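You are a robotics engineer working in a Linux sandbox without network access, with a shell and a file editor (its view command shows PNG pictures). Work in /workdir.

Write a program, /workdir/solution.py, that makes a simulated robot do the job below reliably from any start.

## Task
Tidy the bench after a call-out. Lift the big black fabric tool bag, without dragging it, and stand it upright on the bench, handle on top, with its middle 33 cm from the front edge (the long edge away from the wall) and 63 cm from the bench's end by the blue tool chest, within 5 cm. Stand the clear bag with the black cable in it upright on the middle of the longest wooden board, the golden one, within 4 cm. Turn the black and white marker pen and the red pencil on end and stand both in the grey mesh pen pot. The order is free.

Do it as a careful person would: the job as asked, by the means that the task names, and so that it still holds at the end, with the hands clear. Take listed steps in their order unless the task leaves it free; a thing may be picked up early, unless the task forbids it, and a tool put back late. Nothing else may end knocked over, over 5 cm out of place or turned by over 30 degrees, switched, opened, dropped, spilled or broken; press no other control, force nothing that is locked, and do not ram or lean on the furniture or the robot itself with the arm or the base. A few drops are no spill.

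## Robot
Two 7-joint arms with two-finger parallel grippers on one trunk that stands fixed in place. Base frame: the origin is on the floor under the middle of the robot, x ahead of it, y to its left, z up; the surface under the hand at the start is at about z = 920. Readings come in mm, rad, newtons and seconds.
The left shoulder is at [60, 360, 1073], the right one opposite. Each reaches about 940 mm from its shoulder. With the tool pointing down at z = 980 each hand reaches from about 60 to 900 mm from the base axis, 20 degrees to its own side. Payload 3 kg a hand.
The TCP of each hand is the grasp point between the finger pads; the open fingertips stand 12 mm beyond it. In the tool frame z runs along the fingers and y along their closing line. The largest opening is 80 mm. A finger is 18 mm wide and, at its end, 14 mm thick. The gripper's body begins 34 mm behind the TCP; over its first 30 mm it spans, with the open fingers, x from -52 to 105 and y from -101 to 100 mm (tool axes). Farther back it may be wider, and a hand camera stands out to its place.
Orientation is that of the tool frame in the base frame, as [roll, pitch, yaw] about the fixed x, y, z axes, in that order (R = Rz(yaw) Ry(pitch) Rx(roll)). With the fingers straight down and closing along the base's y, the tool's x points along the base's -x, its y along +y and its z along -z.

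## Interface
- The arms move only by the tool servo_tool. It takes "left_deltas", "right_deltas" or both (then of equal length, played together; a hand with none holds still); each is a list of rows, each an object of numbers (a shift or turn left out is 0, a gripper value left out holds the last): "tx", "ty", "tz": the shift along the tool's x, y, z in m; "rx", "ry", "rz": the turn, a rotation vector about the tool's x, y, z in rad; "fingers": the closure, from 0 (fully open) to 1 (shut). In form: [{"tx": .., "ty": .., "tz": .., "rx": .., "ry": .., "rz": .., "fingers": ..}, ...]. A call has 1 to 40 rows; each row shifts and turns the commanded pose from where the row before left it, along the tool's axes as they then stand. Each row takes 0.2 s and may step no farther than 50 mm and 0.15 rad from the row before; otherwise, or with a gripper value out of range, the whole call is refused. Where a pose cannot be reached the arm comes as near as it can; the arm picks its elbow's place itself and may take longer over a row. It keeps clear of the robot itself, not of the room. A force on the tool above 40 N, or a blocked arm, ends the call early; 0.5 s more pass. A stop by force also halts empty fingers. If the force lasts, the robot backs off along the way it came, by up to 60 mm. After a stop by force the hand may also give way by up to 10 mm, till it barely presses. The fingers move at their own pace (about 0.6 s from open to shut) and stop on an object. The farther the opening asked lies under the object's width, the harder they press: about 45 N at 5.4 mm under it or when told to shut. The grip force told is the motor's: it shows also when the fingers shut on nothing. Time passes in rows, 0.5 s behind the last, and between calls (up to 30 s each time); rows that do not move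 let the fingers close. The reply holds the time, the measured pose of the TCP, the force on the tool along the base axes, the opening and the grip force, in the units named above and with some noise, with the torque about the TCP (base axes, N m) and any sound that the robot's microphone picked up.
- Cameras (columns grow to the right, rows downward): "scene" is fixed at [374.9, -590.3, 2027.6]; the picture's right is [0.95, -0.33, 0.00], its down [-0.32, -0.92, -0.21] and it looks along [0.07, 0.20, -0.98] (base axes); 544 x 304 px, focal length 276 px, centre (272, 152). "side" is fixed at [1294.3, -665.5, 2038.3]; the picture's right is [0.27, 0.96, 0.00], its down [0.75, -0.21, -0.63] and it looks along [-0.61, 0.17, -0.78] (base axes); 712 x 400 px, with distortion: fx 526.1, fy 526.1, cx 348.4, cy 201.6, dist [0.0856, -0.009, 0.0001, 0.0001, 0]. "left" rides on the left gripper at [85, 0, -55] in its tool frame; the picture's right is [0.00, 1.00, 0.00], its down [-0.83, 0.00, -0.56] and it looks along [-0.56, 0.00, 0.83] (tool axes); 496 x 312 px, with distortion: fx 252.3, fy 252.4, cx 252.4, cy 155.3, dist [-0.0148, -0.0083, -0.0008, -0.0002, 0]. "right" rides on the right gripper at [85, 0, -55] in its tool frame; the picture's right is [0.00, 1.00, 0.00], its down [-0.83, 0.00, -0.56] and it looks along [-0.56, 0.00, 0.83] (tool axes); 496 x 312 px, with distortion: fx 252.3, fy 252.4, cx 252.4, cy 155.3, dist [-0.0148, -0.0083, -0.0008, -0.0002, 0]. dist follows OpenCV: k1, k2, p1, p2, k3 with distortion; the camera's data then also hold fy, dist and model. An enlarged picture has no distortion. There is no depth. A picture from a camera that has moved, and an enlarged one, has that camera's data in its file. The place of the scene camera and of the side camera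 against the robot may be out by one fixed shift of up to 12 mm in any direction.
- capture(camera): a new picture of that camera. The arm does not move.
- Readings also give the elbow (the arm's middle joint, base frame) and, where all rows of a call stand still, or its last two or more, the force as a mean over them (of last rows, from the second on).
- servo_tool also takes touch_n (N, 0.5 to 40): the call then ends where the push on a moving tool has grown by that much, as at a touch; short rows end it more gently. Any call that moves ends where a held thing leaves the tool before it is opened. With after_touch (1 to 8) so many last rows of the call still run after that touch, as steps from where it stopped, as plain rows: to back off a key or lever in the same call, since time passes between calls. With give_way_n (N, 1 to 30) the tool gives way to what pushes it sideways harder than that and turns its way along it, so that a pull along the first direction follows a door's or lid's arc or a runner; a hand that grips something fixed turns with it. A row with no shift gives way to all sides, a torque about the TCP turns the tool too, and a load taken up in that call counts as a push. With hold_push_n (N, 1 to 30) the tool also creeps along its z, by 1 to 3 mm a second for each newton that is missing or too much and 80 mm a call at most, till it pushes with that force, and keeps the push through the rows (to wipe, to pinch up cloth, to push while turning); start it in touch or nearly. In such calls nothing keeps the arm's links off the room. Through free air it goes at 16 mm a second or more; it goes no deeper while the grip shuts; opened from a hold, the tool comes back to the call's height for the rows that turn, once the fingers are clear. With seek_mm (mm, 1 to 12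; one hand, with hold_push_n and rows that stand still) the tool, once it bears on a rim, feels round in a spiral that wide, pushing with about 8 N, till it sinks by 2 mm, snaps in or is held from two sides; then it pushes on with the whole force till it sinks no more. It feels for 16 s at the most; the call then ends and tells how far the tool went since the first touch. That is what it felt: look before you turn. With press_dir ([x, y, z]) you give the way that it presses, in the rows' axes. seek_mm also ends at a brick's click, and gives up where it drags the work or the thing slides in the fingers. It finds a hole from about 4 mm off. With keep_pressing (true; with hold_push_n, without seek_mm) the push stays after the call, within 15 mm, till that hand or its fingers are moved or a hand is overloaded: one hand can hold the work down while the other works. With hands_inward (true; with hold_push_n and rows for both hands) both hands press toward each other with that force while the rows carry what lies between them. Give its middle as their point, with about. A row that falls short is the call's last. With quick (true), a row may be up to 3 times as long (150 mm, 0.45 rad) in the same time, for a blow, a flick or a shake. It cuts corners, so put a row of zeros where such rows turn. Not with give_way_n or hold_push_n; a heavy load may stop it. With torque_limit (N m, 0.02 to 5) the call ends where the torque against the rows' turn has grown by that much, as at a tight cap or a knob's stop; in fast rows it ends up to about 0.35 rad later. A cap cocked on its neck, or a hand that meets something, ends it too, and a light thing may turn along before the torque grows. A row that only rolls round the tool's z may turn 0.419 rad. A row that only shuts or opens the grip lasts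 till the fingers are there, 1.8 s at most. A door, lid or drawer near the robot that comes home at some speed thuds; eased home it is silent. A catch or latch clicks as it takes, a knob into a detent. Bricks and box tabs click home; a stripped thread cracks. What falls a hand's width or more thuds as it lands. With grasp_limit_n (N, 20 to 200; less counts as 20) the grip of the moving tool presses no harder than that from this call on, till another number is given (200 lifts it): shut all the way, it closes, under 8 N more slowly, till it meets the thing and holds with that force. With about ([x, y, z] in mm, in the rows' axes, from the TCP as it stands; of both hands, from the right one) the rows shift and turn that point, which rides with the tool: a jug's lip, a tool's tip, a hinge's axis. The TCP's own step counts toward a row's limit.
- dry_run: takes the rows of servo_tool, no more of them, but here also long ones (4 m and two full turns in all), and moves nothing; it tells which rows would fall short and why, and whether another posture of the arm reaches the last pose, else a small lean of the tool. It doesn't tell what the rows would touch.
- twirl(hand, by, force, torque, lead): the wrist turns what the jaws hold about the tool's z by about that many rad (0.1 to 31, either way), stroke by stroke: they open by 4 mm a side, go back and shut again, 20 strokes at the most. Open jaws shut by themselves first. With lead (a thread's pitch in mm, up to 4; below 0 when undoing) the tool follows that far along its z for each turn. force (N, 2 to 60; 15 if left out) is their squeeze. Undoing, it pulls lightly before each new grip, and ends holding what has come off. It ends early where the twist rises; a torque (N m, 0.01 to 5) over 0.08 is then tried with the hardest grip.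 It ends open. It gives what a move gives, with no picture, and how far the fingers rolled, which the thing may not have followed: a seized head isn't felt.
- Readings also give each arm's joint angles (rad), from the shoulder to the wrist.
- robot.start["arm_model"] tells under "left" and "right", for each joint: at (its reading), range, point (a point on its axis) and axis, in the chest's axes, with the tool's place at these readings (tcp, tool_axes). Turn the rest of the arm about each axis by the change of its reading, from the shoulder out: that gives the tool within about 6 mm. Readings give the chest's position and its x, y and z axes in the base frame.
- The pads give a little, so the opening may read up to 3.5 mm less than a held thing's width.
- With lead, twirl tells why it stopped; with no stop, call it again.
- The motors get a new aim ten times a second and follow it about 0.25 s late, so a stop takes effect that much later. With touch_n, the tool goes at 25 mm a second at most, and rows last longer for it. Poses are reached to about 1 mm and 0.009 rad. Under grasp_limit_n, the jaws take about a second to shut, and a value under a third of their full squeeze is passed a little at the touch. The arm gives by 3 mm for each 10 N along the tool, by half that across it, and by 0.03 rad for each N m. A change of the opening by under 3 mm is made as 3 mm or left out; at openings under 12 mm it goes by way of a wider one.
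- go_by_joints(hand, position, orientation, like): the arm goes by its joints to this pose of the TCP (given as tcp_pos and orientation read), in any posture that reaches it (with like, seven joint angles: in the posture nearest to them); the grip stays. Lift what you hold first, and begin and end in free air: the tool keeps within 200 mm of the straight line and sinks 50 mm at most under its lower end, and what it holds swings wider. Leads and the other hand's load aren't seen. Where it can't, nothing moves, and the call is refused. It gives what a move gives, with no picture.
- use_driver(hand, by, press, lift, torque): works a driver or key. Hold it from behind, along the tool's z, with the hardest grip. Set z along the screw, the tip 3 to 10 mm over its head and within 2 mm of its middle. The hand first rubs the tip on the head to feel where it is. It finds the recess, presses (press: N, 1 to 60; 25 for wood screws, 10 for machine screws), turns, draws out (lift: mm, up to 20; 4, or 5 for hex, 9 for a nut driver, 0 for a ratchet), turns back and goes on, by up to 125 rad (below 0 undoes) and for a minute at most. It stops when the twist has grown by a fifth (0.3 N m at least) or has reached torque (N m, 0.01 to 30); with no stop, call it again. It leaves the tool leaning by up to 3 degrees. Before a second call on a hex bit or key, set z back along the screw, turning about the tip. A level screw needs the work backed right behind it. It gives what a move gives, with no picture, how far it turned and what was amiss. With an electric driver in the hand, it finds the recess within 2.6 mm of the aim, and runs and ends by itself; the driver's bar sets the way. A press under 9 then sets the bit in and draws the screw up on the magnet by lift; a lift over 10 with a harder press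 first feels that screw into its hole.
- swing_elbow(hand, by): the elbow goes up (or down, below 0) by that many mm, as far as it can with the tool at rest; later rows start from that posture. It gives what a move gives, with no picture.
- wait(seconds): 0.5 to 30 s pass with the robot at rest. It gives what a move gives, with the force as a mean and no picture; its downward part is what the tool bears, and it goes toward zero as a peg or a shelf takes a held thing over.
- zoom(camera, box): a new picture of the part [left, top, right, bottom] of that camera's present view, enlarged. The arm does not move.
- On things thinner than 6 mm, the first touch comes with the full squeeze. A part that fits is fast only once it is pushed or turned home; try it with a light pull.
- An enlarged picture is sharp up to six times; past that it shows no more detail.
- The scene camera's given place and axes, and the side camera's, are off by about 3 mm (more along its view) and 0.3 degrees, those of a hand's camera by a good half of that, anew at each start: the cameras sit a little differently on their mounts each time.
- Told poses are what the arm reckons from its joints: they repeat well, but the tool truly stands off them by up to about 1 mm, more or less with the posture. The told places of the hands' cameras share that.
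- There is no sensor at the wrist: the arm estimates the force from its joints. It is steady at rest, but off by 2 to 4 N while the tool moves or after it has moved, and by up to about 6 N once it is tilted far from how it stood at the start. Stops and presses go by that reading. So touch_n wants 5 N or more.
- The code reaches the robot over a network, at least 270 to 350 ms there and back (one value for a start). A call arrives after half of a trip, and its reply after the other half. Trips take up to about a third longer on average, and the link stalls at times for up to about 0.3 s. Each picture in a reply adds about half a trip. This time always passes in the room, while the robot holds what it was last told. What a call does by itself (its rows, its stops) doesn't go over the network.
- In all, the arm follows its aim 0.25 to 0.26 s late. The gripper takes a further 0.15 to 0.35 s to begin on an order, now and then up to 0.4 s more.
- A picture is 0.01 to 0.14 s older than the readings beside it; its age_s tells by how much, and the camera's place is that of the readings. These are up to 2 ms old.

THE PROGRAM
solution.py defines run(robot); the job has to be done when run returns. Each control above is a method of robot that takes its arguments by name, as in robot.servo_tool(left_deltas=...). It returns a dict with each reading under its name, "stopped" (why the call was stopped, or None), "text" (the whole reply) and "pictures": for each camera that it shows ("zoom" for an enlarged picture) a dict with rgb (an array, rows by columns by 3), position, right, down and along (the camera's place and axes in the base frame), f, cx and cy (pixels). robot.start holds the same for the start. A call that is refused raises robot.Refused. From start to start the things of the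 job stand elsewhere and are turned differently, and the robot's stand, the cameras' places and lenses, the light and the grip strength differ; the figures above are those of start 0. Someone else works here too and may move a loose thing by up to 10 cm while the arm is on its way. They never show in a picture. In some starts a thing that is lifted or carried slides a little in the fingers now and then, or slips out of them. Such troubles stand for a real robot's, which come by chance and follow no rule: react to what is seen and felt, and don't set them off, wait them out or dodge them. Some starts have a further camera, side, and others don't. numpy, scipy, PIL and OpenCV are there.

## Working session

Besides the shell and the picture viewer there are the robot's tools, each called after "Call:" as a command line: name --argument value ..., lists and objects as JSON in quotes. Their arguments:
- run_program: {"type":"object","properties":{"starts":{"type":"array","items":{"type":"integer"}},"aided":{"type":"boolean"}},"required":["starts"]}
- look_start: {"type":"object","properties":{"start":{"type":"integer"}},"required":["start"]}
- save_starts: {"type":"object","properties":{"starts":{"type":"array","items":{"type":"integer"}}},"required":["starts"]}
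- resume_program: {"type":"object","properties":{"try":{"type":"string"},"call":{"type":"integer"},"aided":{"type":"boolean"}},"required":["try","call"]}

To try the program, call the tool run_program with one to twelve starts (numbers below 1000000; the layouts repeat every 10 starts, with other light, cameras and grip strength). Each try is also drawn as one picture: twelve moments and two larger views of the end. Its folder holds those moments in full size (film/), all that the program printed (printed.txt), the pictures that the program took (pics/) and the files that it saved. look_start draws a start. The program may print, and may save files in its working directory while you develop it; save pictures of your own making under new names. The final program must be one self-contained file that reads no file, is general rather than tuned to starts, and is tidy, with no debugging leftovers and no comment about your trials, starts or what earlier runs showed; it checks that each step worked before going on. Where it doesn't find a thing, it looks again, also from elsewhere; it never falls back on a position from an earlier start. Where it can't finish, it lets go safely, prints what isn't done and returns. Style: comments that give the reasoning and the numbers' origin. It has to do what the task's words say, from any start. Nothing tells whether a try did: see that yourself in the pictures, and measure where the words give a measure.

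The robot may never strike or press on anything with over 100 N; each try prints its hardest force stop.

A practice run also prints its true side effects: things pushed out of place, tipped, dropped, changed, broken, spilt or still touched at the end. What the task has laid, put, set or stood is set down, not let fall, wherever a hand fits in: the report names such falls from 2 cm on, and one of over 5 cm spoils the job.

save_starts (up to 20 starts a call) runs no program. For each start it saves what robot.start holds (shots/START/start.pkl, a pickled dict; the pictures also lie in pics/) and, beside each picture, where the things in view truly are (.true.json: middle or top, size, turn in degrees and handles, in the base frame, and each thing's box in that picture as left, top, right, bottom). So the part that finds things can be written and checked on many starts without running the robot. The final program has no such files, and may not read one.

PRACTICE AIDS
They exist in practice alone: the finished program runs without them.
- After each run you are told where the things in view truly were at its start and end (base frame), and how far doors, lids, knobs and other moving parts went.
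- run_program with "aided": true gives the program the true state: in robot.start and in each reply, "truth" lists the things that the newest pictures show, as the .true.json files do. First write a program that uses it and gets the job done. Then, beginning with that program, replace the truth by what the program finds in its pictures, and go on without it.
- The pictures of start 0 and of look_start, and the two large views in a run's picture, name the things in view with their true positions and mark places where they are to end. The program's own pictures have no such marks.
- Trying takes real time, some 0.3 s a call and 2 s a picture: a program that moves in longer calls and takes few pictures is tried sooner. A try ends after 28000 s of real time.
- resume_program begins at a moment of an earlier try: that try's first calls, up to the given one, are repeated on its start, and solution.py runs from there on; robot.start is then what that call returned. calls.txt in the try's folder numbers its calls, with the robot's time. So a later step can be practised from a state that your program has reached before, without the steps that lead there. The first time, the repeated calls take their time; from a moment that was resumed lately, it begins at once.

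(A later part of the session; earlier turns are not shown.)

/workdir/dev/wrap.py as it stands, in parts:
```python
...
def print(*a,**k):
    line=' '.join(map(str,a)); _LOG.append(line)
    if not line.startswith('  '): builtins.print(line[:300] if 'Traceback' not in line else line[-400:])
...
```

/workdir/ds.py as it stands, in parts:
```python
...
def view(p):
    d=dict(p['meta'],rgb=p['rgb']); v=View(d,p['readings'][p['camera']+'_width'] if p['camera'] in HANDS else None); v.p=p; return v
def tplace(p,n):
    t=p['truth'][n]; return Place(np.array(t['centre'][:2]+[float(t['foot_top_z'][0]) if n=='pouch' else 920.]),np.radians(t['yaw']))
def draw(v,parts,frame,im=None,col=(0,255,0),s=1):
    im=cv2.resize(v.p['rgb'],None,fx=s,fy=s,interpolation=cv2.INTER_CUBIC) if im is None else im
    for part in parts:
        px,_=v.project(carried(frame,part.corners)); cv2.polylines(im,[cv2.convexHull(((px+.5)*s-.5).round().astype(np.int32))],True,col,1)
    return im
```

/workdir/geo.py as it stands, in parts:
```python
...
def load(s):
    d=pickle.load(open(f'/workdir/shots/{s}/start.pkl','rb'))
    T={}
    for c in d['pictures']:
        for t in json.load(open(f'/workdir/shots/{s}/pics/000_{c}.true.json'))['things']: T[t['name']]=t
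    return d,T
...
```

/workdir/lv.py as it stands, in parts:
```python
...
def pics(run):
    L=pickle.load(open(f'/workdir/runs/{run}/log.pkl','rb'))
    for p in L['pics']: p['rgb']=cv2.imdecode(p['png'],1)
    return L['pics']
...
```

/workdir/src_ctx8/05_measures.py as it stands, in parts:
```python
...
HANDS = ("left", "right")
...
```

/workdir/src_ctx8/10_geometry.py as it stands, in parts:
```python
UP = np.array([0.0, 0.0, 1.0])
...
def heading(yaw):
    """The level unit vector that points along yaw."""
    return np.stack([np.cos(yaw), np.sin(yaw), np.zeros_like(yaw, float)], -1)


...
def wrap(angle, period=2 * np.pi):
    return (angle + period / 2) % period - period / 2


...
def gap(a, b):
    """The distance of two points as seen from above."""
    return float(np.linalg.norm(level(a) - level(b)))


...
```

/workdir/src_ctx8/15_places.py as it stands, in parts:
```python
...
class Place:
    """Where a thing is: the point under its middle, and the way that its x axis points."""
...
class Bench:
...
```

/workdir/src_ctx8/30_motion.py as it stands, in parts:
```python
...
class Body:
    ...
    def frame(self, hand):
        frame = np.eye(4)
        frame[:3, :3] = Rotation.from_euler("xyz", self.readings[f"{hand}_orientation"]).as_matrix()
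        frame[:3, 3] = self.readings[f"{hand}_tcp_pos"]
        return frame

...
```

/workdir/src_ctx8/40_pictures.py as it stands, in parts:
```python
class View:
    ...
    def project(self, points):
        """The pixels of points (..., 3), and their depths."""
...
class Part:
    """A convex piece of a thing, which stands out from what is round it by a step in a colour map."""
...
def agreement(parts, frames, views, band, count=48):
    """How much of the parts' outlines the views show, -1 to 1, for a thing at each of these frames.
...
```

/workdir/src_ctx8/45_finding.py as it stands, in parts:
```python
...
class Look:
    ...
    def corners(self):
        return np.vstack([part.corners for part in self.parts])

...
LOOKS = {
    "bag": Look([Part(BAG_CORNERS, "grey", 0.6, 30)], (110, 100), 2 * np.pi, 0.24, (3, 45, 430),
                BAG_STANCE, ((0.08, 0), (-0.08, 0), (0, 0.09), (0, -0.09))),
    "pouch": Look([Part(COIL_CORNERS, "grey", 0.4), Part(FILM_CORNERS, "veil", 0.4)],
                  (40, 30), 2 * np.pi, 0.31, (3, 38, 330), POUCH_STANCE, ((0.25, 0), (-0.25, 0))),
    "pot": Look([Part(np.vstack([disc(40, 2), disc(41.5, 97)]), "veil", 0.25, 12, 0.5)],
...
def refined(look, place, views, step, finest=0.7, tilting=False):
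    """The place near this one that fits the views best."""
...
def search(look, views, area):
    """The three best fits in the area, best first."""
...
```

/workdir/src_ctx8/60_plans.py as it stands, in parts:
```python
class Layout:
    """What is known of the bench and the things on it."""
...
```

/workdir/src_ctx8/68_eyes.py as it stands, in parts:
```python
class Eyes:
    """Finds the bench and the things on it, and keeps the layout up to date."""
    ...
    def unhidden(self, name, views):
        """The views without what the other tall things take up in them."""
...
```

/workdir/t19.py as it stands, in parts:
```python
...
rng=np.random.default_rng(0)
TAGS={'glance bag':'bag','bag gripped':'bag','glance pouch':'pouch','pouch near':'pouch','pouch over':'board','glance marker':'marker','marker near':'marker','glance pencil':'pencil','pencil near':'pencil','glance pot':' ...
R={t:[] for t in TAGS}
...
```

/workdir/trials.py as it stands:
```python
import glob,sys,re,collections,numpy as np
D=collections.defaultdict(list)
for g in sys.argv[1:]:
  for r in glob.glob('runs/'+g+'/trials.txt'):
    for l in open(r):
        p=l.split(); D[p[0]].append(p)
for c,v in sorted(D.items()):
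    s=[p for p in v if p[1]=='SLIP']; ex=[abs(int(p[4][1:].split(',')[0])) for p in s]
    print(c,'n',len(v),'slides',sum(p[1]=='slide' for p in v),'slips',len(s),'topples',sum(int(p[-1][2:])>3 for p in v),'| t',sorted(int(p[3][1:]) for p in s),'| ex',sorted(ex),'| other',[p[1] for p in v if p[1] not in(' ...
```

Call:
run_program --starts '[46,53,57,59,60,65,56,42]' --aided true

```text
start 46: the program ran to its end; ended at 45 s after 31 calls; force stops 0; side effects: cable bag tipped; picture: runs/035_start46/film.png
truly, at the start (base frame, mm): packed tool bag middle [502.0, 155.0, 1042.0], turned -94.0 degrees; bench wing top top [720.0, 380.0, 920.0], turned -90.0 degrees; bagged cable middle [597.0, -109.0, 1020.0], turned -104.0 degrees; oak sign board middle [834.0, 100.0, 929.0], turned -85.0 degrees; marker pen middle [283.0, -219.0, 929.0], turned -22.0 degrees; pen pot middle [358.0, -103.0, 969.0], turned 146.0 degrees; pencil middle [307.0, 189.0, 924.0], turned 70.0 degrees; maple plaque middle [790.0, 380.0, 929.0], turned -90.0 degrees; bench brush middle [685.0, 640.0, 959.0], turned -88.0 degrees; sponge middle [575.0, 615.0, 936.0]
truly, at the end (base frame, mm): packed tool bag middle [502.0, 155.0, 1042.0], turned -94.0 degrees; bench wing top top [720.0, 380.0, 920.0], turned -90.0 degrees; bagged cable middle [557.0, -245.0, 972.0], turned 91.0 degrees; oak sign board middle [834.0, 100.0, 929.0], turned -85.0 degrees; marker pen middle [283.0, -219.0, 929.0], turned -22.0 degrees; pen pot middle [358.0, -103.0, 969.0], turned 146.0 degrees; pencil middle [307.0, 189.0, 924.0], turned 70.0 degrees; spare collet middle [710.0, -180.0, 929.0], turned -90.0 degrees; straight router bit middle [790.0, -175.0, 955.0], turned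 -90.0 degrees; v groove router bit middle [820.0, -175.0, 953.0], turned -90.0 degrees; cutter block middle [820.0, -175.0, 934.0], turned 0.0 degrees; ball nose router bit middle [850.0, -175.0, 952.0], turned -90.0 degrees
2 0/4.5/28 SLIP j1 t86 e160,-1 z-2 w68 F0 >t90

start 53: the program ran to its end; ended at 1405 s after 530 calls; force stops 0; side effects: cable bag tipped; picture: runs/035_start53/film.png
truly, at the start (base frame, mm): packed tool bag middle [633.0, 506.0, 1042.0], turned 179.0 degrees; bench wing top top [820.0, 680.0, 920.0], turned -90.0 degrees; bagged cable middle [700.0, 294.0, 1020.0], turned 179.0 degrees; oak sign board middle [890.0, 370.0, 929.0], turned -90.0 degrees; marker pen middle [379.0, 126.0, 929.0], turned -143.0 degrees; pen pot middle [503.0, 193.0, 969.0], turned -90.0 degrees; pencil middle [365.0, 440.0, 924.0], turned 67.0 degrees
truly, at the end (base frame, mm): packed tool bag middle [633.0, 506.0, 1042.0], turned 179.0 degrees; bench wing top top [820.0, 680.0, 920.0], turned -90.0 degrees; bagged cable middle [535.0, 310.0, 962.0], turned -84.0 degrees; oak sign board middle [890.0, 370.0, 929.0], turned -90.0 degrees; marker pen middle [379.0, 126.0, 929.0], turned -143.0 degrees; pen pot middle [481.0, 172.0, 969.0], turned -93.0 degrees; pencil middle [365.0, 440.0, 924.0], turned 67.0 degrees; spare collet middle [810.0, 120.0, 929.0], turned -90.0 degrees; straight router bit middle [890.0, 125.0, 955.0], turned -90.0 degrees; v groove router bit middle [920.0, 125.0, 953.0], turned -90.0 degrees; cutter block middle [920.0, 125.0, 934.0], turned 0.0 degrees; ball nose router bit middle [950.0, 125.0, 952.0], turned -90.0 degrees
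46 25/3.2/28 SLIP j2 t73 e90,-91 z-11 w70 F0 >t90

start 57: the program ran to its end; ended at 525 s after 220 calls; force stops 0; side effects: cable bag tipped; picture: runs/035_start57/film.png
truly, at the start (base frame, mm): packed tool bag middle [513.0, -290.0, 1042.0], turned -86.0 degrees; bench wing top top [670.0, -70.0, 920.0], turned -90.0 degrees; bagged cable middle [570.0, -584.0, 1020.0], turned -161.0 degrees; oak sign board middle [740.0, -380.0, 929.0], turned -90.0 degrees; marker pen middle [234.0, -655.0, 929.0], turned 7.0 degrees; pen pot middle [224.0, -559.0, 969.0], turned 155.0 degrees; pencil middle [308.0, -414.0, 924.0], turned -121.0 degrees; sponge middle [525.0, 165.0, 936.0]
truly, at the end (base frame, mm): packed tool bag middle [513.0, -290.0, 1042.0], turned -86.0 degrees; bench wing top top [670.0, -70.0, 920.0], turned -90.0 degrees; bagged cable middle [376.0, -641.0, 972.0], turned -88.0 degrees; oak sign board middle [740.0, -380.0, 929.0], turned -90.0 degrees; marker pen middle [230.0, -656.0, 929.0], turned 13.0 degrees; pen pot middle [224.0, -559.0, 969.0], turned 155.0 degrees; pencil middle [308.0, -414.0, 924.0], turned -121.0 degrees; spare collet middle [660.0, -630.0, 929.0], turned -90.0 degrees; straight router bit middle [740.0, -625.0, 955.0], turned -90.0 degrees; v groove router bit middle [770.0, -625.0, 953.0], turned -90.0 degrees; cutter block middle [770.0, -625.0, 934.0], turned 0.0 degrees; ball nose router bit middle [800.0, -625.0, 952.0], turned -90.0 degrees
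19 25/4.5/28 SLIP j5 t94 e161,-3 z4 w66 F0 >t90

start 59: the program ran to its end; ended at 1954 s after 761 calls; force stops 0; side effects: none; picture: runs/035_start59/film.png
truly, at the start (base frame, mm): packed tool bag middle [508.0, 127.0, 1042.0], turned 87.0 degrees; bench wing top top [720.0, 280.0, 920.0], turned -90.0 degrees; bagged cable middle [607.0, -282.0, 1020.0], turned 119.0 degrees; oak sign board middle [778.0, -40.0, 929.0], turned -101.0 degrees; marker pen middle [275.0, -254.0, 929.0], turned 134.0 degrees; pen pot middle [414.0, -148.0, 969.0], turned 116.0 degrees; pencil middle [276.0, -6.0, 924.0], turned -58.0 degrees
truly, at the end (base frame, mm): packed tool bag middle [508.0, 127.0, 1042.0], turned 87.0 degrees; bench wing top top [720.0, 280.0, 920.0], turned -90.0 degrees; bagged cable middle [606.0, -276.0, 1020.0], turned 119.0 degrees; oak sign board middle [778.0, -40.0, 929.0], turned -101.0 degrees; marker pen middle [275.0, -254.0, 929.0], turned 134.0 degrees; pen pot middle [414.0, -148.0, 969.0], turned 116.0 degrees; pencil middle [276.0, -6.0, 924.0], turned -58.0 degrees; spare collet middle [710.0, -280.0, 929.0], turned -90.0 degrees; straight router bit middle [790.0, -275.0, 955.0], turned -90.0 degrees; v groove router bit middle [820.0, -275.0, 953.0], turned -90.0 degrees; cutter block middle [820.0, -275.0, 934.0], turned 0.0 degrees; ball nose router bit middle [850.0, -275.0, 952.0], turned -90.0 degrees; pine offcut middle [970.0, -225.0, 947.0], turned -105.0 degrees; pine offcut middle [970.0, -225.0, 929.0], turned -70.0 degrees
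truly, parts that move: letter c key slides from 0 (shut) to 2 (open) mm: -0 at the start, -0 to -0 on the way, -0 at the end
64 0/4.5/28 SLIP j6 t0 e5,-2 z0 w68 F0 >t0

start 60: the program ran to its end; ended at 1653 s after 683 calls; force stops 0; side effects: none; picture: runs/035_start60/film.png
truly, at the start (base frame, mm): packed tool bag middle [466.0, -315.0, 1042.0], turned -93.0 degrees; bench wing top top [670.0, -170.0, 920.0], turned -90.0 degrees; bagged cable middle [534.0, -598.0, 1020.0], turned -64.0 degrees; oak sign board middle [740.0, -480.0, 929.0], turned -90.0 degrees; marker pen middle [249.0, -724.0, 929.0], turned 84.0 degrees; pen pot middle [493.0, -765.0, 969.0], turned -50.0 degrees; pencil middle [267.0, -497.0, 924.0], turned -64.0 degrees; sponge middle [525.0, 65.0, 936.0]; bench brush middle [635.0, 90.0, 959.0], turned -88.0 degrees
truly, at the end (base frame, mm): packed tool bag middle [466.0, -315.0, 1042.0], turned -93.0 degrees; bench wing top top [670.0, -170.0, 920.0], turned -90.0 degrees; bagged cable middle [532.0, -596.0, 1020.0], turned -64.0 degrees; oak sign board middle [740.0, -480.0, 929.0], turned -90.0 degrees; marker pen middle [249.0, -724.0, 929.0], turned 84.0 degrees; pen pot middle [493.0, -765.0, 969.0], turned -50.0 degrees; pencil middle [267.0, -497.0, 924.0], turned -64.0 degrees; spare collet middle [660.0, -730.0, 929.0], turned -90.0 degrees; straight router bit middle [740.0, -725.0, 955.0], turned -90.0 degrees; v groove router bit middle [770.0, -725.0, 953.0], turned -90.0 degrees; cutter block middle [770.0, -725.0, 934.0], turned 0.0 degrees; ball nose router bit middle [800.0, -725.0, 952.0], turned -90.0 degrees; pine offcut middle [920.0, -675.0, 947.0], turned -105.0 degrees
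64 0/4.5/28 ok >t0

start 65: the program ran to its end; ended at 451 s after 179 calls; force stops 0; side effects: cable bag tipped; picture: runs/035_start65/film.png
truly, at the start (base frame, mm): packed tool bag middle [541.0, 50.0, 1042.0], turned -90.0 degrees; bench wing top top [770.0, 230.0, 920.0], turned -90.0 degrees; bagged cable middle [631.0, -308.0, 1020.0], turned 2.0 degrees; oak sign board middle [840.0, -80.0, 929.0], turned -90.0 degrees; marker pen middle [358.0, -84.0, 929.0], turned 67.0 degrees; pen pot middle [526.0, -169.0, 969.0], turned 142.0 degrees; pencil middle [371.0, 242.0, 924.0], turned 179.0 degrees; sponge middle [625.0, 465.0, 936.0]; bench brush middle [735.0, 490.0, 959.0], turned -88.0 degrees; spare collet middle [760.0, -330.0, 929.0], turned -90.0 degrees
truly, at the end (base frame, mm): packed tool bag middle [541.0, 50.0, 1042.0], turned -90.0 degrees; bench wing top top [770.0, 230.0, 920.0], turned -90.0 degrees; bagged cable middle [500.0, -320.0, 972.0], turned -161.0 degrees; oak sign board middle [840.0, -80.0, 929.0], turned -90.0 degrees; marker pen middle [358.0, -84.0, 929.0], turned 67.0 degrees; pen pot middle [526.0, -169.0, 969.0], turned 142.0 degrees; pencil middle [371.0, 242.0, 924.0], turned 179.0 degrees; spare collet middle [760.0, -330.0, 929.0], turned -90.0 degrees; straight router bit middle [840.0, -325.0, 955.0], turned -90.0 degrees; v groove router bit middle [870.0, -325.0, 953.0], turned -90.0 degrees; cutter block middle [870.0, -325.0, 934.0], turned 0.0 degrees; ball nose router bit middle [900.0, -325.0, 952.0], turned -90.0 degrees; pine offcut middle [1020.0, -275.0, 947.0], turned -105.0 degrees; pine offcut middle [1020.0, -275.0, 929.0], turned -70.0 degrees
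14 0/3.2/28 SLIP j4 t92 e-161,-7 z8 w70 F0 >t90

start 56: the program ran to its end; ended at 1170 s after 513 calls; force stops 0; side effects: cable bag tipped; picture: runs/035_start56/film.png
truly, at the start (base frame, mm): packed tool bag middle [502.0, 155.0, 1042.0], turned -94.0 degrees; bench wing top top [720.0, 380.0, 920.0], turned -90.0 degrees; bagged cable middle [597.0, -109.0, 1020.0], turned -104.0 degrees; oak sign board middle [834.0, 100.0, 929.0], turned -85.0 degrees; marker pen middle [283.0, -219.0, 929.0], turned -22.0 degrees; pen pot middle [358.0, -103.0, 969.0], turned 146.0 degrees; pencil middle [307.0, 189.0, 924.0], turned 70.0 degrees; spare collet middle [710.0, -180.0, 929.0], turned -90.0 degrees; straight router bit middle [790.0, -175.0, 955.0], turned -90.0 degrees
truly, at the end (base frame, mm): packed tool bag middle [503.0, 155.0, 1042.0], turned -94.0 degrees; bench wing top top [720.0, 380.0, 920.0], turned -90.0 degrees; bagged cable middle [546.0, -245.0, 972.0], turned 12.0 degrees; oak sign board middle [834.0, 100.0, 929.0], turned -85.0 degrees; marker pen middle [283.0, -219.0, 929.0], turned -22.0 degrees; pen pot middle [358.0, -103.0, 969.0], turned 146.0 degrees; pencil middle [307.0, 189.0, 924.0], turned 70.0 degrees; spare collet middle [710.0, -180.0, 929.0], turned -90.0 degrees; straight router bit middle [790.0, -175.0, 955.0], turned -90.0 degrees; v groove router bit middle [820.0, -175.0, 953.0], turned -90.0 degrees; cutter block middle [820.0, -175.0, 934.0], turned 0.0 degrees; ball nose router bit middle [850.0, -175.0, 952.0], turned -90.0 degrees
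50 25/3.2/28 SLIP j3 t42 e74,-0 z-1 w69 F0 >t90

start 42: the program ran to its end; ended at 788 s after 329 calls; force stops 0; side effects: cable bag tipped; picture: runs/035_start42/film.png
truly, at the start (base frame, mm): packed tool bag middle [489.0, 489.0, 1042.0], turned -45.0 degrees; bench wing top top [523.0, 778.0, 920.0], turned -45.0 degrees; bagged cable middle [615.0, 311.0, 1020.0], turned -82.0 degrees; oak sign board middle [792.0, 608.0, 929.0], turned -45.0 degrees; marker pen middle [526.0, 173.0, 929.0], turned -61.0 degrees; pen pot middle [694.0, 157.0, 969.0], turned 106.0 degrees; pencil middle [394.0, 294.0, 924.0], turned -82.0 degrees
truly, at the end (base frame, mm): packed tool bag middle [489.0, 489.0, 1042.0], turned -45.0 degrees; bench wing top top [523.0, 778.0, 920.0], turned -45.0 degrees; bagged cable middle [648.0, 244.0, 1029.0], turned -75.0 degrees; oak sign board middle [792.0, 608.0, 929.0], turned -45.0 degrees; marker pen middle [526.0, 173.0, 929.0], turned -61.0 degrees; pen pot middle [696.0, 154.0, 969.0], turned 105.0 degrees; pencil middle [394.0, 294.0, 924.0], turned -82.0 degrees; spare collet middle [912.0, 375.0, 929.0], turned -45.0 degrees
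29 25/4.5/28 SLIP j3 t40 e69,17 z-1 w67 F0 >t40
```

```bash
cd /workdir; python trials.py '035_*' '034_*' | cut -c1-330; cat > t51.py <<'E'
import glob,collections
D=collections.defaultdict(list)
for r in glob.glob('runs/03[45]_*/trials.txt'):
    for l in open(r):
        p=l.split()
        if p[1]=='SLIP' and '/18/' not in p[0]: D['j0' if p[2]=='j0' else 'moving'].append((abs(int(p[4][1:].split(',')[0])),int(p[3][1:]),int(p[-1][2:]),int(p[5][1:])))
for k,v in D.items(): print(k,len(v),'topples',sum(x[2]>3 for x in v),'hanging',sum(x[3]>12 for x in v),sorted(x[0] for x in v))
E
python t51.py
```

```text
0/18/28 n 20 slides 6 slips 6 topples 2 | t [0, 0, 1, 2, 39, 91] | ex [0, 1, 11, 14, 93, 183] | other []
0/3.2/28 n 72 slides 5 slips 52 topples 1 | t [0, 0, 0, 0, 0, 0, 0, 0, 0, 0, 0, 0, 0, 0, 0, 0, 0, 0, 0, 0, 0, 0, 0, 0, 0, 0, 0, 0, 0, 0, 0, 0, 0, 0, 0, 0, 0, 0, 0, 1, 1, 1, 1, 1, 1, 1, 2, 3, 6, 16, 17, 92] | ex [0, 0, 0, 0, 0, 0, 1, 1, 1, 1, 1, 1, 1, 1, 1, 1, 1, 1, 2, 2, 2, 2, 2, 2, 3, 3, 3, 3, 3, 4, 4, 5, 7, 7, 8, 9, 9, 10, 11,
0/4.5/28 n 89 slides 18 slips 42 topples 1 | t [0, 0, 0, 0, 0, 0, 0, 0, 0, 0, 0, 0, 0, 0, 0, 0, 0, 0, 0, 0, 0, 1, 1, 1, 1, 1, 1, 2, 2, 2, 3, 3, 3, 4, 5, 5, 6, 6, 8, 9, 17, 86] | ex [0, 0, 1, 1, 1, 1, 1, 1, 2, 2, 2, 2, 3, 3, 4, 4, 4, 5, 5, 5, 5, 5, 6, 7, 7, 8, 9, 10, 10, 11, 12, 12, 12, 12, 13, 13, 20, 25, 29, 37, 39, 160] | othe
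25/18/28 n 18 slides 5 slips 9 topples 2 | t [0, 1, 1, 1, 3, 4, 10, 36, 37] | ex [0, 1, 6, 7, 9, 10, 11, 78, 79] | other []
25/3.2/28 n 73 slides 2 slips 47 topples 2 | t [0, 0, 0, 0, 0, 0, 0, 0, 0, 0, 0, 0, 0, 0, 0, 0, 0, 0, 0, 0, 0, 0, 0, 0, 0, 0, 0, 0, 0, 0, 1, 1, 1, 1, 1, 1, 1, 1, 1, 2, 4, 4, 6, 8, 25, 42, 73] | ex [0, 0, 0, 0, 0, 0, 0, 0, 0, 0, 1, 1, 1, 1, 1, 1, 1, 2, 2, 2, 2, 2, 3, 3, 5, 7, 7, 7, 8, 8, 8, 8, 8, 9, 9, 10, 10, 12, 14, 15, 18, 18,
25/4.5/28 n 90 slides 11 slips 57 topples 3 | t [0, 0, 0, 0, 0, 0, 0, 0, 0, 0, 0, 0, 0, 0, 0, 0, 0, 0, 0, 0, 0, 0, 0, 0, 0, 0, 0, 0, 0, 0, 0, 1, 1, 1, 1, 1, 2, 2, 3, 3, 4, 4, 5, 6, 7, 7, 7, 9, 10, 14, 15, 15, 24, 25, 40, 53, 94] | ex [0, 0, 0, 0, 0, 0, 0, 0, 1, 1, 1, 1, 1, 1, 1, 2, 2, 2, 2, 2, 3, 4, 4, 4, 4, 6, 7, 8, 10, 10, 10,
moving 153 topples 7 hanging 34 [0, 0, 0, 0, 0, 0, 0, 0, 0, 0, 0, 0, 0, 0, 0, 0, 0, 0, 0, 0, 1, 1, 1, 1, 1, 1, 1, 1, 1, 1, 1, 1, 1, 1, 1, 1, 1, 1, 2, 2, 2, 2, 2, 2, 2, 2, 2, 2, 2, 3, 3, 3, 3, 3, 3, 3, 4, 4, 4, 4, 5, 5, 5, 5, 5, 5, 6, 7, 7, 7, 7, 7, 7, 7, 7, 8, 8, 8, 8, 8, 8, 8, 8, 9, 9, 9, 10, 10, 10, 10, 10, 10, 10, 10, 10, 11, 11, 11, 11, 11, 12, 12, 12, 12, 12, 12, 12, 12, 13, 13, 13, 13, 14, 14, 14, 15, 16, 16, 16, 17, 18, 18, 19, 19, 20, 21, 22, 22, 23, 24, 24, 24, 24, 25, 25, 28, 29, 30, 30, 31, 31, 34, 35, 37, 39, 43, 69, 74, 90, 99, 160, 161, 161]
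j0 45 topples 0 hanging 1 [0, 0, 0, 0, 0, 0, 1, 1, 1, 1, 1, 1, 1, 1, 1, 1, 1, 1, 1, 1, 2, 2, 2, 2, 2, 2, 2, 2, 2, 3, 3, 3, 4, 4, 4, 4, 4, 5, 6, 9, 9, 12, 14, 15, 26]
```

```bash
cd /workdir; cat ds.py | head -40; cat scorestat.py; python scorestat.py '03[12]_*' 2>&1 | tail -20
```

```text
"""dev dataset helpers"""
import pickle,glob,numpy as np,cv2,time,sys
exec(''.join(open(f).read()+'\n\n' for f in sorted(glob.glob('/workdir/src/*.py'))))
from lv import pics,tile
RUNS=['006_start1','007_start0','007_start11','007_start2','007_start3','007_start4','007_start5']
NEW=['012_start%d'%k for k in (10,12,13,14,15,16,17,18,19,6,7,8)]
def view(p):
    d=dict(p['meta'],rgb=p['rgb']); v=View(d,p['readings'][p['camera']+'_width'] if p['camera'] in HANDS else None); v.p=p; return v
def tplace(p,n):
    t=p['truth'][n]; return Place(np.array(t['centre'][:2]+[float(t['foot_top_z'][0]) if n=='pouch' else 920.]),np.radians(t['yaw']))
def draw(v,parts,frame,im=None,col=(0,255,0),s=1):
    im=cv2.resize(v.p['rgb'],None,fx=s,fy=s,interpolation=cv2.INTER_CUBIC) if im is None else im
    for part in parts:
        px,_=v.project(carried(frame,part.corners)); cv2.polylines(im,[cv2.convexHull(((px+.5)*s-.5).round().astype(np.int32))],True,col,1)
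    return im
import glob,re,collections,numpy as np
T=collections.defaultdict(list);F=collections.defaultdict(list)
for r in sorted(glob.glob('runs/0[1-3]*/full.txt')):
    if int(r[5:8])<17: continue
    for l in open(r):
        m=re.search(r'examine (\w+) guess.*-> (ok|NO) \[(-?\d+),(-?\d+),(-?\d+)° s(-?[\d.]+)',l)
        if m:
            (T if np.hypot(int(m[3]),int(m[4]))<25 else F)[m[1]].append((float(m[6]),r[5:-9]))
        m=re.search(r'pen_in_pot (\w+) s(-?[\d.]+).*true off (\d+)',l)
        if m: (T if int(m[3])<40 else F)['potted '+m[1]].append((float(m[2]),r[5:-9]))
for k in T: print(k,len(T[k]),'true low',sorted(T[k])[:6],'\n    false high',len(F[k]),sorted(F[k])[::-1][:5])
bag 202 true low [(0.29, '031_start57'), (0.3, '021_start42'), (0.3, '031_start57'), (0.3, '031_start57'), (0.3, '031_start57'), (0.3, '031_start57')] 
    false high 0 []
pouch 190 true low [(0.12, '017_start9'), (0.14, '017_start9'), (0.28, '017_start33'), (0.29, '017_start33'), (0.31, '017_start33'), (0.32, '017_start33')] 
    false high 100 [(0.34, '032_start65'), (0.33, '032_start65'), (0.27, '017_start9'), (0.26, '032_start65'), (0.26, '017_start9')]
pot 348 true low [(0.24, '032_start60'), (0.46, '031_start50'), (0.47, '031_start50'), (0.48, '031_start50'), (0.49, '031_start50'), (0.49, '031_start57')] 
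    false high 3 [(0.27, '032_start60'), (0.19, '032_start60'), (0.17, '032_start60')]
board 189 true low [(0.45, '021_start46'), (0.47, '019_start5'), (0.48, '021_start5'), (0.5, '017_start3'), (0.5, '017_start3'), (0.51, '031_start55')] 
    false high 15 [(0.47, '021_start46'), (0.46, '021_start46'), (0.46, '021_start46'), (0.37, '021_start46'), (0.35, '021_start46')]
marker 85 true low [(0.41, '017_start9'), (0.41, '019_start9'), (0.41, '020_start9'), (0.41, '031_start59'), (0.42, '017_start9'), (0.42, '017_start9')] 
    false high 37 [(0.47, '017_start3'), (0.32, '031_start51'), (0.3, '021_start46'), (0.26, '031_start51'), (0.26, '031_start51')]
pencil 83 true low [(0.49, '019_start0'), (0.5, '032_start61'), (0.5, '032_start61'), (0.51, '017_start30'), (0.52, '032_start61'), (0.56, '021_start40')] 
    false high 6 [(0.49, '032_start60'), (0.43, '032_start65'), (0.35, '032_start60'), (0.18, '032_start60'), (0.03, '032_start65')]
potted marker 127 true low [(0.15, '021_start5'), (0.15, '031_start59'), (0.16, '019_start5'), (0.16, '031_start55'), (0.17, '019_start5'), (0.17, '031_start59')] 
    false high 0 []
potted pencil 116 true low [(0.26, '017_start21'), (0.28, '021_start41'), (0.33, '019_start21'), (0.33, '021_start14'), (0.37, '017_start21'), (0.38, '020_start1')] 
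    false high 2 [(0.06, '021_start33'), (0.03, '021_start33')]
```

```bash
cd /workdir; sed -n '28,200p' runs/032_start60/full.txt | cut -c1-170 | grep -v "glance" | head -60
```

```text
  c137 examine board guess[-2,-1,-0° s0.65] -> ok [-3,0,0° s0.64] n=2
  c145 examine pouch guess[0,17,-1° s1.00] -> ok [-1,-1,1° s0.51] n=3
  c148 begin pouch right  merit 1.13 t=372
  c153 take pouch right w=73.0 F=16.0
  c169 examine board guess[-3,0,0° s0.64] -> ok [-3,-1,-0° s0.61] n=2
  c177 examine pouch guess[1,-1,1° s1.00] -> ok [-0,-0,2° s0.52] n=3
  c194 begin pencil right 35.0 merit 0.99 t=468
  c200 take pencil right w=6.1 F=27.5
  ~ call 201 servo_tool: pencil moved [ 0. -1.  0.] to [267.0, -498.0, 924.0] yaw -63.0->-64.0 tilt 36 hand dist 168 t=487.5
  ! call 201 servo_tool stopped: stopped in row 13 (right hand): the held thing left the tool; the commanded pose is now the measured one
  ! call 201 text: ['heard: thud']
Trouble: it has slipped out of the fingers
  c210 examine pot guess[-4,2,0° s0.70] -> ok [-6,3,0° s0.52] n=2
  c213 examine pencil guess[2,1,-0° s0.79] -> ok [4,0,0° s0.64] n=1
  c234 begin pencil right 35.0 merit 0.83 t=549
  c240 take pencil right w=5.8 F=26.8
  c244 begin pencil right  merit 0.99 t=571
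  ~ call 249 servo_tool: pencil moved [  0. -17. -67.] to [494.0, -781.0, 996.0] yaw -74.0->-82.0 tilt 59 hand dist 81 t=582.3
  ! call 249 servo_tool stopped: stopped in row 6 (right hand): the held thing left the tool; the commanded pose is now the measured one
Trouble: it has slipped out of the fingers
  c258 examine pot guess[-7,2,0° s0.42] -> ok [-5,2,0° s0.54] n=2
  c260 examine pencil guess[-54,-8,17° s1.00] -> ok [92,20,10° s0.49] n=1
Trouble: no way to handle the pencil was found
  c264 begin marker right 35.0 merit 0.99 t=612
  c270 take marker right w=16.0 F=27.0
  c274 begin marker right  merit 0.99 t=640
  ~ call 281 servo_tool: marker moved [ -4. -14.  -2.] to [487.0, -779.0, 990.0] yaw 120.0->96.0 tilt 71 hand dist 51 t=657.0
  c291 examine pot guess[-4,0,0° s0.48] -> ok [-5,3,0° s0.49] n=2
  pen_in_pot marker s0.51 err [-3.  5. -1.] true off 20
  c300 examine bag guess[-1,-1,-0° s0.37] -> ok [0,-1,0° s0.34] n=3
  c305 examine board guess[-3,-1,-0° s0.61] -> ok [-3,-1,-0° s0.61] n=2
  c314 examine pouch guess[-0,-0,2° s0.52] -> ok [-1,-1,-1° s0.52] n=3
  c319 examine pot guess[-5,3,0° s0.49] -> NO [19,-13,0° s0.24] n=0
  c328 examine pot guess[-5,3,0° s0.49] -> NO [24,-9,0° s0.19] n=0
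  c342 survey
  c348 examine pot guess[-734,824,0° s0.37] -> NO [-724,819,0° s0.27] n=0
  c356 examine pot guess[-427,810,0° s0.19] -> NO [-527,772,0° s0.17] n=0
  c365 examine pot guess[120,55,0° s0.19] -> ok [-2,3,0° s0.49] n=2
  pen_in_pot marker s0.36 err [-1.  5. -2.] true off 19
  c367 examine pencil guess[85,32,22° s0.49] -> NO [4,-32,-43° s0.35] n=0
  c373 examine pencil guess[85,32,22° s0.49] -> NO [225,-62,-11° s0.18] n=0
  c378 examine pot guess[-2,3,0° s0.49] -> ok [-3,3,0° s0.54] n=2
  pen_in_pot pencil s0.46 err [-18.  23.   8.] true off 22
undone []
```

```bash
cd /workdir; cat lv.py | head -30; cat > t52.py <<'E'
from ds import *
P=pics('032_start60'); ims=[]
for p in P:
    if p['tag']=='examine pot' and 310<p['call']<329 and p['camera'] in HANDS:
        v=view(p); pl=tplace(p,'pot'); s=agreement(LOOKS['pot'].parts,pl.frame[None],[v],4.0,96)
        print(p['call'],p['camera'],np.round(v.position-pl.foot),s)
        im=draw(v,LOOKS['pot'].parts,pl.frame); ims.append(im[40:280,90:410])
im=np.vstack([np.hstack((ims+[ims[0]*0]*2)[i:i+3]) for i in (0,3)]); cv2.imwrite('v/a.png',im[...,::-1])
E
python t52.py
```

```text
"""lv.py run cols width gamma sel...   (sel: call number, a-b range, or tag substring)"""
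import pickle,sys,numpy as np,cv2
def pics(run):
    L=pickle.load(open(f'/workdir/runs/{run}/log.pkl','rb'))
    for p in L['pics']: p['rgb']=cv2.imdecode(p['png'],1)
    return L['pics']
def tile(ims,cols,w,out='/workdir/v/a.png'):
    R=[]
    for a,label in ims:
        a=cv2.resize(np.ascontiguousarray(a),(w,int(a.shape[0]*w/a.shape[1])),interpolation=cv2.INTER_AREA if w<a.shape[1] else cv2.INTER_CUBIC)
        if a.ndim==2: a=np.dstack([a]*3)
        cv2.putText(a,label,(3,12),0,0.45,(0,255,0),1); R.append(a)
    h=max(a.shape[0] for a in R); rows=-(-len(R)//cols); W=np.zeros((rows*h,cols*w,3),np.uint8)
    for i,a in enumerate(R): W[i//cols*h:i//cols*h+a.shape[0],i%cols*w:(i%cols+1)*w]=a
    cv2.imwrite(out,W[...,::-1])
if __name__=='__main__':
    ims=[]
    for run in sys.argv[1].split(','):
      for p in pics(run):
        for s in sys.argv[5:]:
            if s[0].isdigit():
                a,*b=map(int,s.split('-')); ok=a<=p['call']<=(b[0] if b else a)
            else: ok=s in p['tag']
            if ok: ims.append(((255*(p['rgb']/255.)**float(sys.argv[4])).astype(np.uint8),f"{run[-7:]} {p['call']} {p['camera']} {p['tag']}")); break
    tile(ims,int(sys.argv[2]),int(sys.argv[3]))
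316 right [ 73. 135. 366.] [0.43498205]
319 right [-74. 135. 366.] [0.2531163]
321 right [-74. 135. 366.] [0.25590313]
324 right [ 73. 135. 366.] [0.43705313]
328 right [-148.    7.  366.] [0.32706279]
```

View /workdir/v/a.png

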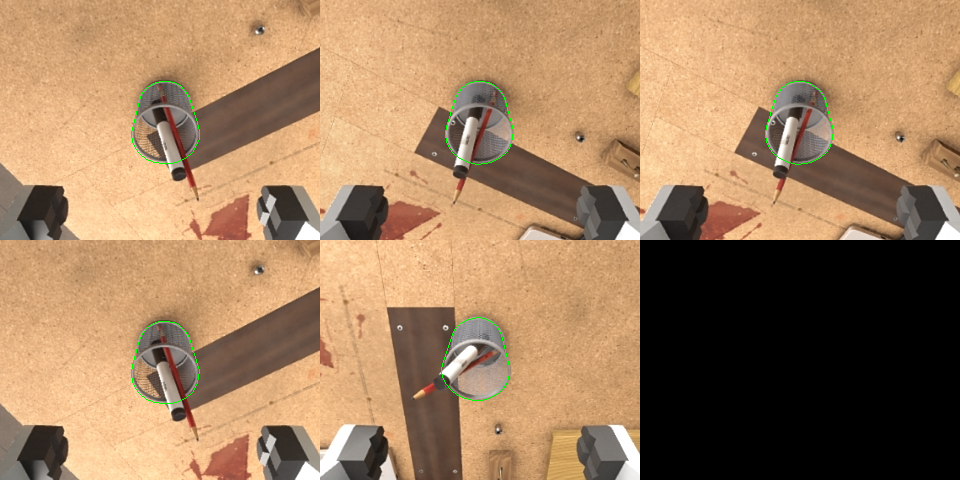

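```bash
cd /workdir; cat > t53.py <<'E'
from ds import *
import itertools
runs=[r[5:-8] for r in sorted(glob.glob('runs/0[123]*/log.pkl')) if r[5:8] in('017','019','021','031','032')]
def extra(v):
    r,g,b=cv2.split(np.log(cv2.GaussianBlur(v.p['rgb'].astype(np.float32),(0,0),0.7)+15))
    v.maps.update(br=b-r,bg=b-g,mix=2*b-r-g)
    return v
C=LOOKS['pot'].parts[0].corners
V={'veil':Part(C,'veil',.25,12,.5),'br.1':Part(C,'br',.1,12,.5),'br.06':Part(C,'br',.06,12,.5),'mix.12':Part(C,'mix',.12,12,.5),'mix.2':Part(C,'mix',.2,12,.5)}
res={k:[] for k in V}
for r in runs[int(sys.argv[1])::2]:
    P=[p for p in pics(r) if p['camera'] in HANDS and p['tag']=='examine pot' and 'pot' in p['truth']]
    for p in P[:10]:
        v=extra(view(p)); t=tplace(p,'pot')
        px,_=v.project(t.foot+50*UP)
        if np.abs(px-v.centre).max()>25: continue
        for k,part in V.items():
            f=refined(replace(LOOKS['pot'],parts=[part]),t,[v],8)
            res[k].append((f.score,gap(f.foot,t.foot),r,p['call']))
pickle.dump(res,open(f'v/r{sys.argv[1]}.pkl','wb'))
E
(OMP_NUM_THREADS=1 timeout 500 python t53.py 0 &) ; OMP_NUM_THREADS=1 timeout 500 python t53.py 1; sleep 8; python - <<'E'
import pickle,numpy as np
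a,b=(pickle.load(open(f'/workdir/v/r{i}.pkl','rb')) for i in (0,1))
for k in a:
    v=a[k]+b[k]; s=np.array([x[0] for x in v]); e=np.array([x[1] for x in v])
    print(k,len(v),'score pct',np.percentile(s,[0,1,5,50]).round(2),'err pct',np.percentile(e,[50,95,99,100]).round(1),[(x[2],x[3]) for x in sorted(v)[:3]])
E
```

```text
veil 499 score pct [0.15 0.2  0.46 0.71] err pct [ 2.1  5.6 15.4 29.2] [('031_start57', 308), ('021_start27', 174), ('019_start7', 166)]
br.1 499 score pct [0.32 0.44 0.54 0.72] err pct [2.1 4.3 5.5 6. ] [('031_start57', 280), ('017_start7', 227), ('019_start7', 229)]
br.06 499 score pct [0.34 0.49 0.61 0.74] err pct [2.5 4.7 6.  7.6] [('032_start57', 224), ('031_start57', 280), ('031_start57', 154)]
mix.12 499 score pct [0.35 0.51 0.59 0.74] err pct [2.2 4.5 5.4 8.7] [('031_start57', 154), ('031_start57', 280), ('017_start7', 227)]
mix.2 499 score pct [0.38 0.44 0.52 0.71] err pct [2.1 4.  5.1 5.5] [('031_start57', 280), ('017_start7', 227), ('019_start7', 229)]
```

```bash
cd /workdir; cat > t54.py <<'E'
from ds import *
runs=[r[5:-8] for r in sorted(glob.glob('runs/0[123]*/log.pkl')) if r[5:8] in('017','021','031','032')]
def extra(v):
    r,g,b=cv2.split(np.log(cv2.GaussianBlur(v.p['rgb'].astype(np.float32),(0,0),0.7)+15))
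    v.maps.update(mix=2*b-r-g)
    return v
C=LOOKS['pot'].parts[0].corners
V={'veil':Part(C,'veil',.25,12,.5),'mix.2':Part(C,'mix',.2,12,.5)}
for r in runs[int(sys.argv[1])::2]:
    A=pics(r); P=[p for p in A if p['tag']=='survey' and p['call']<30]; T=A[-1]['truth']; T0=[p for p in A if p['call']<60][-1]['truth']
    if not all(n in T0 for n in LOOKS): continue
    L=Layout(); b=T0['bench wing top']; ex=heading(np.radians(b['yaw']+90)); al=np.cross(ex,UP); L.bench=Bench(np.array(b['top'])-485*ex-630*al,ex,al)
    p0=dict(truth=T0); E=Eyes.__new__(Eyes); E.layout=L
    for n in('bag','pouch'): L.places[n]=tplace(p0,n)
    vs=E.unhidden('pot',[extra(view(p)) for p in P]); t=tplace(p0,'pot'); out=[]
    for k,part in V.items():
        F=search(replace(LOOKS['pot'],parts=[part]),vs,L.bench.work_area)
        out.append(k+' '+' '.join(f"{'*' if gap(f.foot,t.foot)<25 else ''}{f.score:.2f}" for f in F))
    print(r,' | '.join(out),flush=True)
E
(OMP_NUM_THREADS=1 timeout 500 python t54.py 0 > o1.txt &) ; OMP_NUM_THREADS=1 timeout 500 python t54.py 1 > o2.txt; sleep 8; cat o1.txt o2.txt | sort
```

```text
017_start14 veil *0.59 0.34 0.24 | mix.2 *0.51 0.40 0.33
017_start21 veil *0.72 0.32 0.29 | mix.2 *0.68 0.39 0.37
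017_start22 veil *0.65 0.43 0.23 | mix.2 *0.54 0.43 0.17
017_start25 veil *0.75 0.44 0.26 | mix.2 *0.73 0.36 0.30
017_start28 veil *0.73 0.39 0.22 | mix.2 *0.71 0.36 0.35
017_start3 veil *0.80 0.39 0.30 | mix.2 *0.73 0.33 0.29
017_start30 veil *0.41 0.39 0.22 | mix.2 *0.70 0.44 0.25
017_start33 veil *0.77 0.41 0.32 | mix.2 *0.74 0.37 0.34
017_start4 veil *0.78 0.35 0.25 | mix.2 *0.76 0.38 0.34
017_start6 veil *0.71 0.39 0.25 | mix.2 *0.68 0.37 0.35
017_start7 veil *0.56 0.39 0.30 | mix.2 *0.58 0.37 0.32
017_start9 veil *0.72 0.44 0.19 | mix.2 *0.53 0.40 0.16
021_start14 veil *0.59 0.33 0.19 | mix.2 *0.48 0.41 0.34
021_start27 veil *0.56 0.41 0.29 | mix.2 *0.56 0.40 0.30
021_start33 veil *0.78 0.44 0.31 | mix.2 *0.76 0.40 0.34
021_start40 veil *0.48 0.39 0.18 | mix.2 *0.73 0.43 0.25
021_start41 veil *0.71 0.31 0.24 | mix.2 *0.60 0.33 0.25
021_start42 veil *0.66 0.42 0.26 | mix.2 *0.66 0.42 0.25
021_start46 veil *0.69 0.38 0.23 | mix.2 *0.58 0.37 0.37
021_start49 veil *0.80 0.45 0.18 | mix.2 *0.76 0.41 0.19
021_start5 veil *0.66 0.45 0.27 | mix.2 *0.67 0.36 0.28
021_start8 veil *0.72 0.38 0.24 | mix.2 *0.65 0.35 0.34
031_start50 veil 0.38 *0.38 0.22 | mix.2 *0.73 0.44 0.24
031_start51 veil *0.73 0.26 0.25 | mix.2 *0.69 0.39 0.30
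031_start52 veil *0.69 0.44 0.25 | mix.2 *0.68 0.42 0.24
031_start53 veil *0.78 0.45 0.30 | mix.2 *0.75 0.40 0.29
031_start54 veil *0.76 0.33 0.22 | mix.2 *0.70 0.38 0.35
031_start55 veil *0.72 0.42 0.26 | mix.2 *0.74 0.35 0.22
031_start56 veil *0.77 0.36 0.26 | mix.2 *0.66 0.37 0.36
031_start57 veil *0.58 0.39 0.29 | mix.2 *0.59 0.39 0.29
031_start58 veil *0.75 0.37 0.21 | mix.2 *0.67 0.36 0.34
031_start59 veil *0.79 0.42 0.23 | mix.2 *0.78 0.41 0.24
032_start57 veil *0.59 0.39 0.30 | mix.2 *0.60 0.39 0.29
032_start60 veil 0.40 *0.38 0.19 | mix.2 *0.76 0.43 0.27
032_start61 veil *0.75 0.29 0.25 | mix.2 *0.71 0.38 0.30
032_start62 veil *0.68 0.44 0.24 | mix.2 *0.61 0.42 0.16
032_start64 veil *0.79 0.36 0.21 | mix.2 *0.75 0.36 0.32
032_start65 veil *0.73 0.42 0.18 | mix.2 *0.70 0.36 0.22
032_start66 veil *0.77 0.37 0.28 | mix.2 *0.79 0.38 0.37
032_start68 veil *0.71 0.39 0.24 | mix.2 *0.62 0.38 0.36
```

```bash
cd /workdir; cat > t55.py <<'E'
from ds import *
def extra(v):
    r,g,b=cv2.split(np.log(cv2.GaussianBlur(v.p['rgb'].astype(np.float32),(0,0),0.7)+15))
    v.maps.update(mix=2*b-r-g)
    return v
C=LOOKS['pot'].parts[0].corners
V={'veil':[Part(C,'veil',.25,12,.5)],'mix':[Part(C,'mix',.2,12,.5)]}; V['both']=V['veil']+V['mix']
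if __name__=='__main__':
  A=pics('032_start60')
  for a,b in((315,319),(320,328),(343,348),(349,356),(357,365)):
    vs=[extra(view(p)) for p in A if a<=p['call']<=b and p['tag']=='examine pot']; v=vs[0]; t=tplace(v.p,'pot')
    aim=v.position+v.axes[2]*(969-v.position[2])/v.axes[2][2]; aim[2]=920
    print(a,len(vs),aim.round(),[(k,[(round(f.score,2),round(gap(f.foot,t.foot))) for f in search(replace(LOOKS['pot'],parts=p),vs,Place(aim).surroundings)[:2]]) for k,p in V.items()])
  # glances
  runs=[r[5:-8] for r in sorted(glob.glob('runs/0[123]*/log.pkl')) if r[5:8] in('021','031','032')]
  res={k:[] for k in V}
  for r in runs:
    for p in pics(r):
        if p['tag']=='glance pot' and p['camera'] in HANDS:
            v=extra(view(p)); t=tplace(p,'pot')
            for k,parts in V.items():
                f=refined(replace(LOOKS['pot'],parts=parts),t,[v],4); res[k].append((f.score,gap(f.foot,t.foot)))
  for k,v in res.items():
    s,e=np.array(v).T; print(k,len(v),'score pct',np.percentile(s,[0,1,5,50]).round(2),'err pct',np.percentile(e,[50,95,99,100]).round(1))
E
OMP_NUM_THREADS=1 timeout 560 python t55.py
```

```text
315 2 [ 492. -758.  920.] [('veil', [(0.24, 24), (0.16, 46)]), ('mix', [(0.73, 1), (0.11, 62)]), ('both', [(0.58, 3), (0.09, 151)])]
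320 3 [ 493. -758.  920.] [('veil', [(0.19, 25), (0.11, 118)]), ('mix', [(0.77, 1), (0.1, 67)]), ('both', [(0.6, 2), (0.14, 54)])]
343 2 [655. 329. 920.] [('veil', [(0.27, 1093), (0.11, 1092)]), ('mix', [(0.38, 1093), (0.17, 1058)]), ('both', [(0.32, 1093), (0.13, 1093)])]
349 2 [838.  83. 920.] [('veil', [(0.17, 935), (0.17, 833)]), ('mix', [(0.17, 952), (0.12, 832)]), ('both', [(0.14, 832), (0.12, 877)])]
357 2 [ 613. -822.  920.] [('veil', [(0.49, 4), (0.14, 136)]), ('mix', [(0.71, 2), (0.11, 51)]), ('both', [(0.59, 2), (0.12, 51)])]
veil 125 score pct [0.   0.02 0.17 0.6 ] err pct [ 2.8  7.  10.8 13.9]
mix 125 score pct [-0.03 -0.    0.1   0.65] err pct [ 2.5  5.9 16.7 20. ]
both 125 score pct [0.   0.01 0.15 0.57] err pct [ 2.5  5.8 13.  16.4]
```

```bash
cd /workdir; cat > t56.py <<'E'
from t55 import *
runs=[r[5:-8] for r in sorted(glob.glob('runs/0[123]*/log.pkl')) if r[5:8] in('017','021','031','032')]
pp=LOOKS['pouch'].parts; mp=LOOKS['marker'].parts
VV={'pot':V,'pouch':{'now':pp,'mix.2':[pp[0],replace(pp[1],colour='mix',step=.2)],'mix.3':[pp[0],replace(pp[1],colour='mix',step=.3)]},
    'marker':{'now':mp,'mix.3':[replace(mp[0],colour='mix',step=.3),*mp[1:]],'mix.4':[replace(mp[0],colour='mix',step=.4),*mp[1:]]}}
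res={(n,k):[] for n in VV for k in VV[n]}
for r in runs[int(sys.argv[1])::2]:
    A=[p for p in pics(r) if p['camera'] in HANDS]
    for n in VV:
        P=[p for p in A if p['tag']=='examine '+n and n in p['truth'] and p['truth'][n].get('tilt',0)<3]; sets=[]
        for p in P:
            if sets and p['call']-sets[-1][-1]['call']<6 and len(sets[-1])<LOOKS[n].close[0]: sets[-1].append(p)
            else: sets.append([p])
        for S in sets[:5]:
            t=tplace(S[-1],n); vs=[extra(view(p)) for p in S]
            if len(S)<LOOKS[n].close[0] or max(np.abs(v.project(t.foot+LOOKS[n].corners[:,2].max()/2*UP)[0]-v.centre).max() for v in vs)>40: continue
            E=Eyes.__new__(Eyes); E.layout=L=Layout()
            for o in('bag','pouch','pot'):
                if o in S[-1]['truth']: L.places[o]=tplace(S[-1],o)
            vs=E.unhidden(n,vs)
            for k,parts in VV[n].items():
                f=refined(replace(LOOKS[n],parts=parts),t,vs,6); res[n,k].append((f.score,gap(f.foot,t.foot),abs(np.degrees(wrap(f.yaw-t.yaw))),r,S[0]['call']))
pickle.dump(res,open(f'v/r{sys.argv[1]}.pkl','wb'))
E
(OMP_NUM_THREADS=1 timeout 500 python t56.py 0 &) ; OMP_NUM_THREADS=1 timeout 500 python t56.py 1; sleep 15; python - <<'E'
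import pickle,numpy as np
a,b=(pickle.load(open(f'/workdir/v/r{i}.pkl','rb')) for i in (0,1))
for k in a:
    v=a[k]+b[k]; s,e,y=np.array([x[:3] for x in v]).T
    print(k,len(v),'score pct',np.percentile(s,[0,1,5,50]).round(2),'err pct',np.percentile(e,[50,95,99,100]).round(1),'yaw',np.percentile(y,[50,95,100]).round(1),[(x[3],x[4]) for x in sorted(v)[:2]])
E
```

```text
('pot', 'veil') 199 score pct [0.48 0.49 0.51 0.8 ] err pct [1.9 4.7 6.5 6.6] yaw [0. 0. 0.] [('031_start50', 174), ('031_start50', 153)]
('pot', 'mix') 199 score pct [0.48 0.5  0.65 0.79] err pct [1.9 3.8 4.5 5.5] yaw [0. 0. 0.] [('017_start7', 225), ('031_start57', 278)]
('pot', 'both') 199 score pct [0.37 0.41 0.57 0.78] err pct [1.9 3.5 4.8 5.4] yaw [0. 0. 0.] [('031_start57', 278), ('031_start57', 152)]
('pouch', 'now') 116 score pct [0.42 0.42 0.43 0.51] err pct [2.  4.1 5.4 5.4] yaw [1.1 2.7 4.3] [('021_start42', 30), ('017_start28', 30)]
('pouch', 'mix.2') 116 score pct [0.39 0.39 0.42 0.53] err pct [1.9 4.1 5.4 5.5] yaw [1.1 3.2 7. ] [('017_start22', 29), ('021_start42', 126)]
('pouch', 'mix.3') 116 score pct [0.35 0.35 0.38 0.48] err pct [1.9 4.1 5.4 5.5] yaw [1.1 3.2 4.3] [('017_start22', 29), ('017_start4', 31)]
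('marker', 'now') 47 score pct [0.41 0.41 0.42 0.51] err pct [2.2 4.8 6.2 7.2] yaw [0.6 3.8 4.1] [('031_start59', 49), ('017_start9', 49)]
('marker', 'mix.3') 47 score pct [0.5  0.5  0.51 0.57] err pct [2.5 4.6 6.2 7.2] yaw [0.6 3.5 3.5] [('031_start54', 50), ('031_start59', 49)]
('marker', 'mix.4') 47 score pct [0.47 0.48 0.49 0.55] err pct [2.5 4.8 6.2 7.2] yaw [0.6 3.5 3.8] [('031_start54', 50), ('017_start3', 152)]
```

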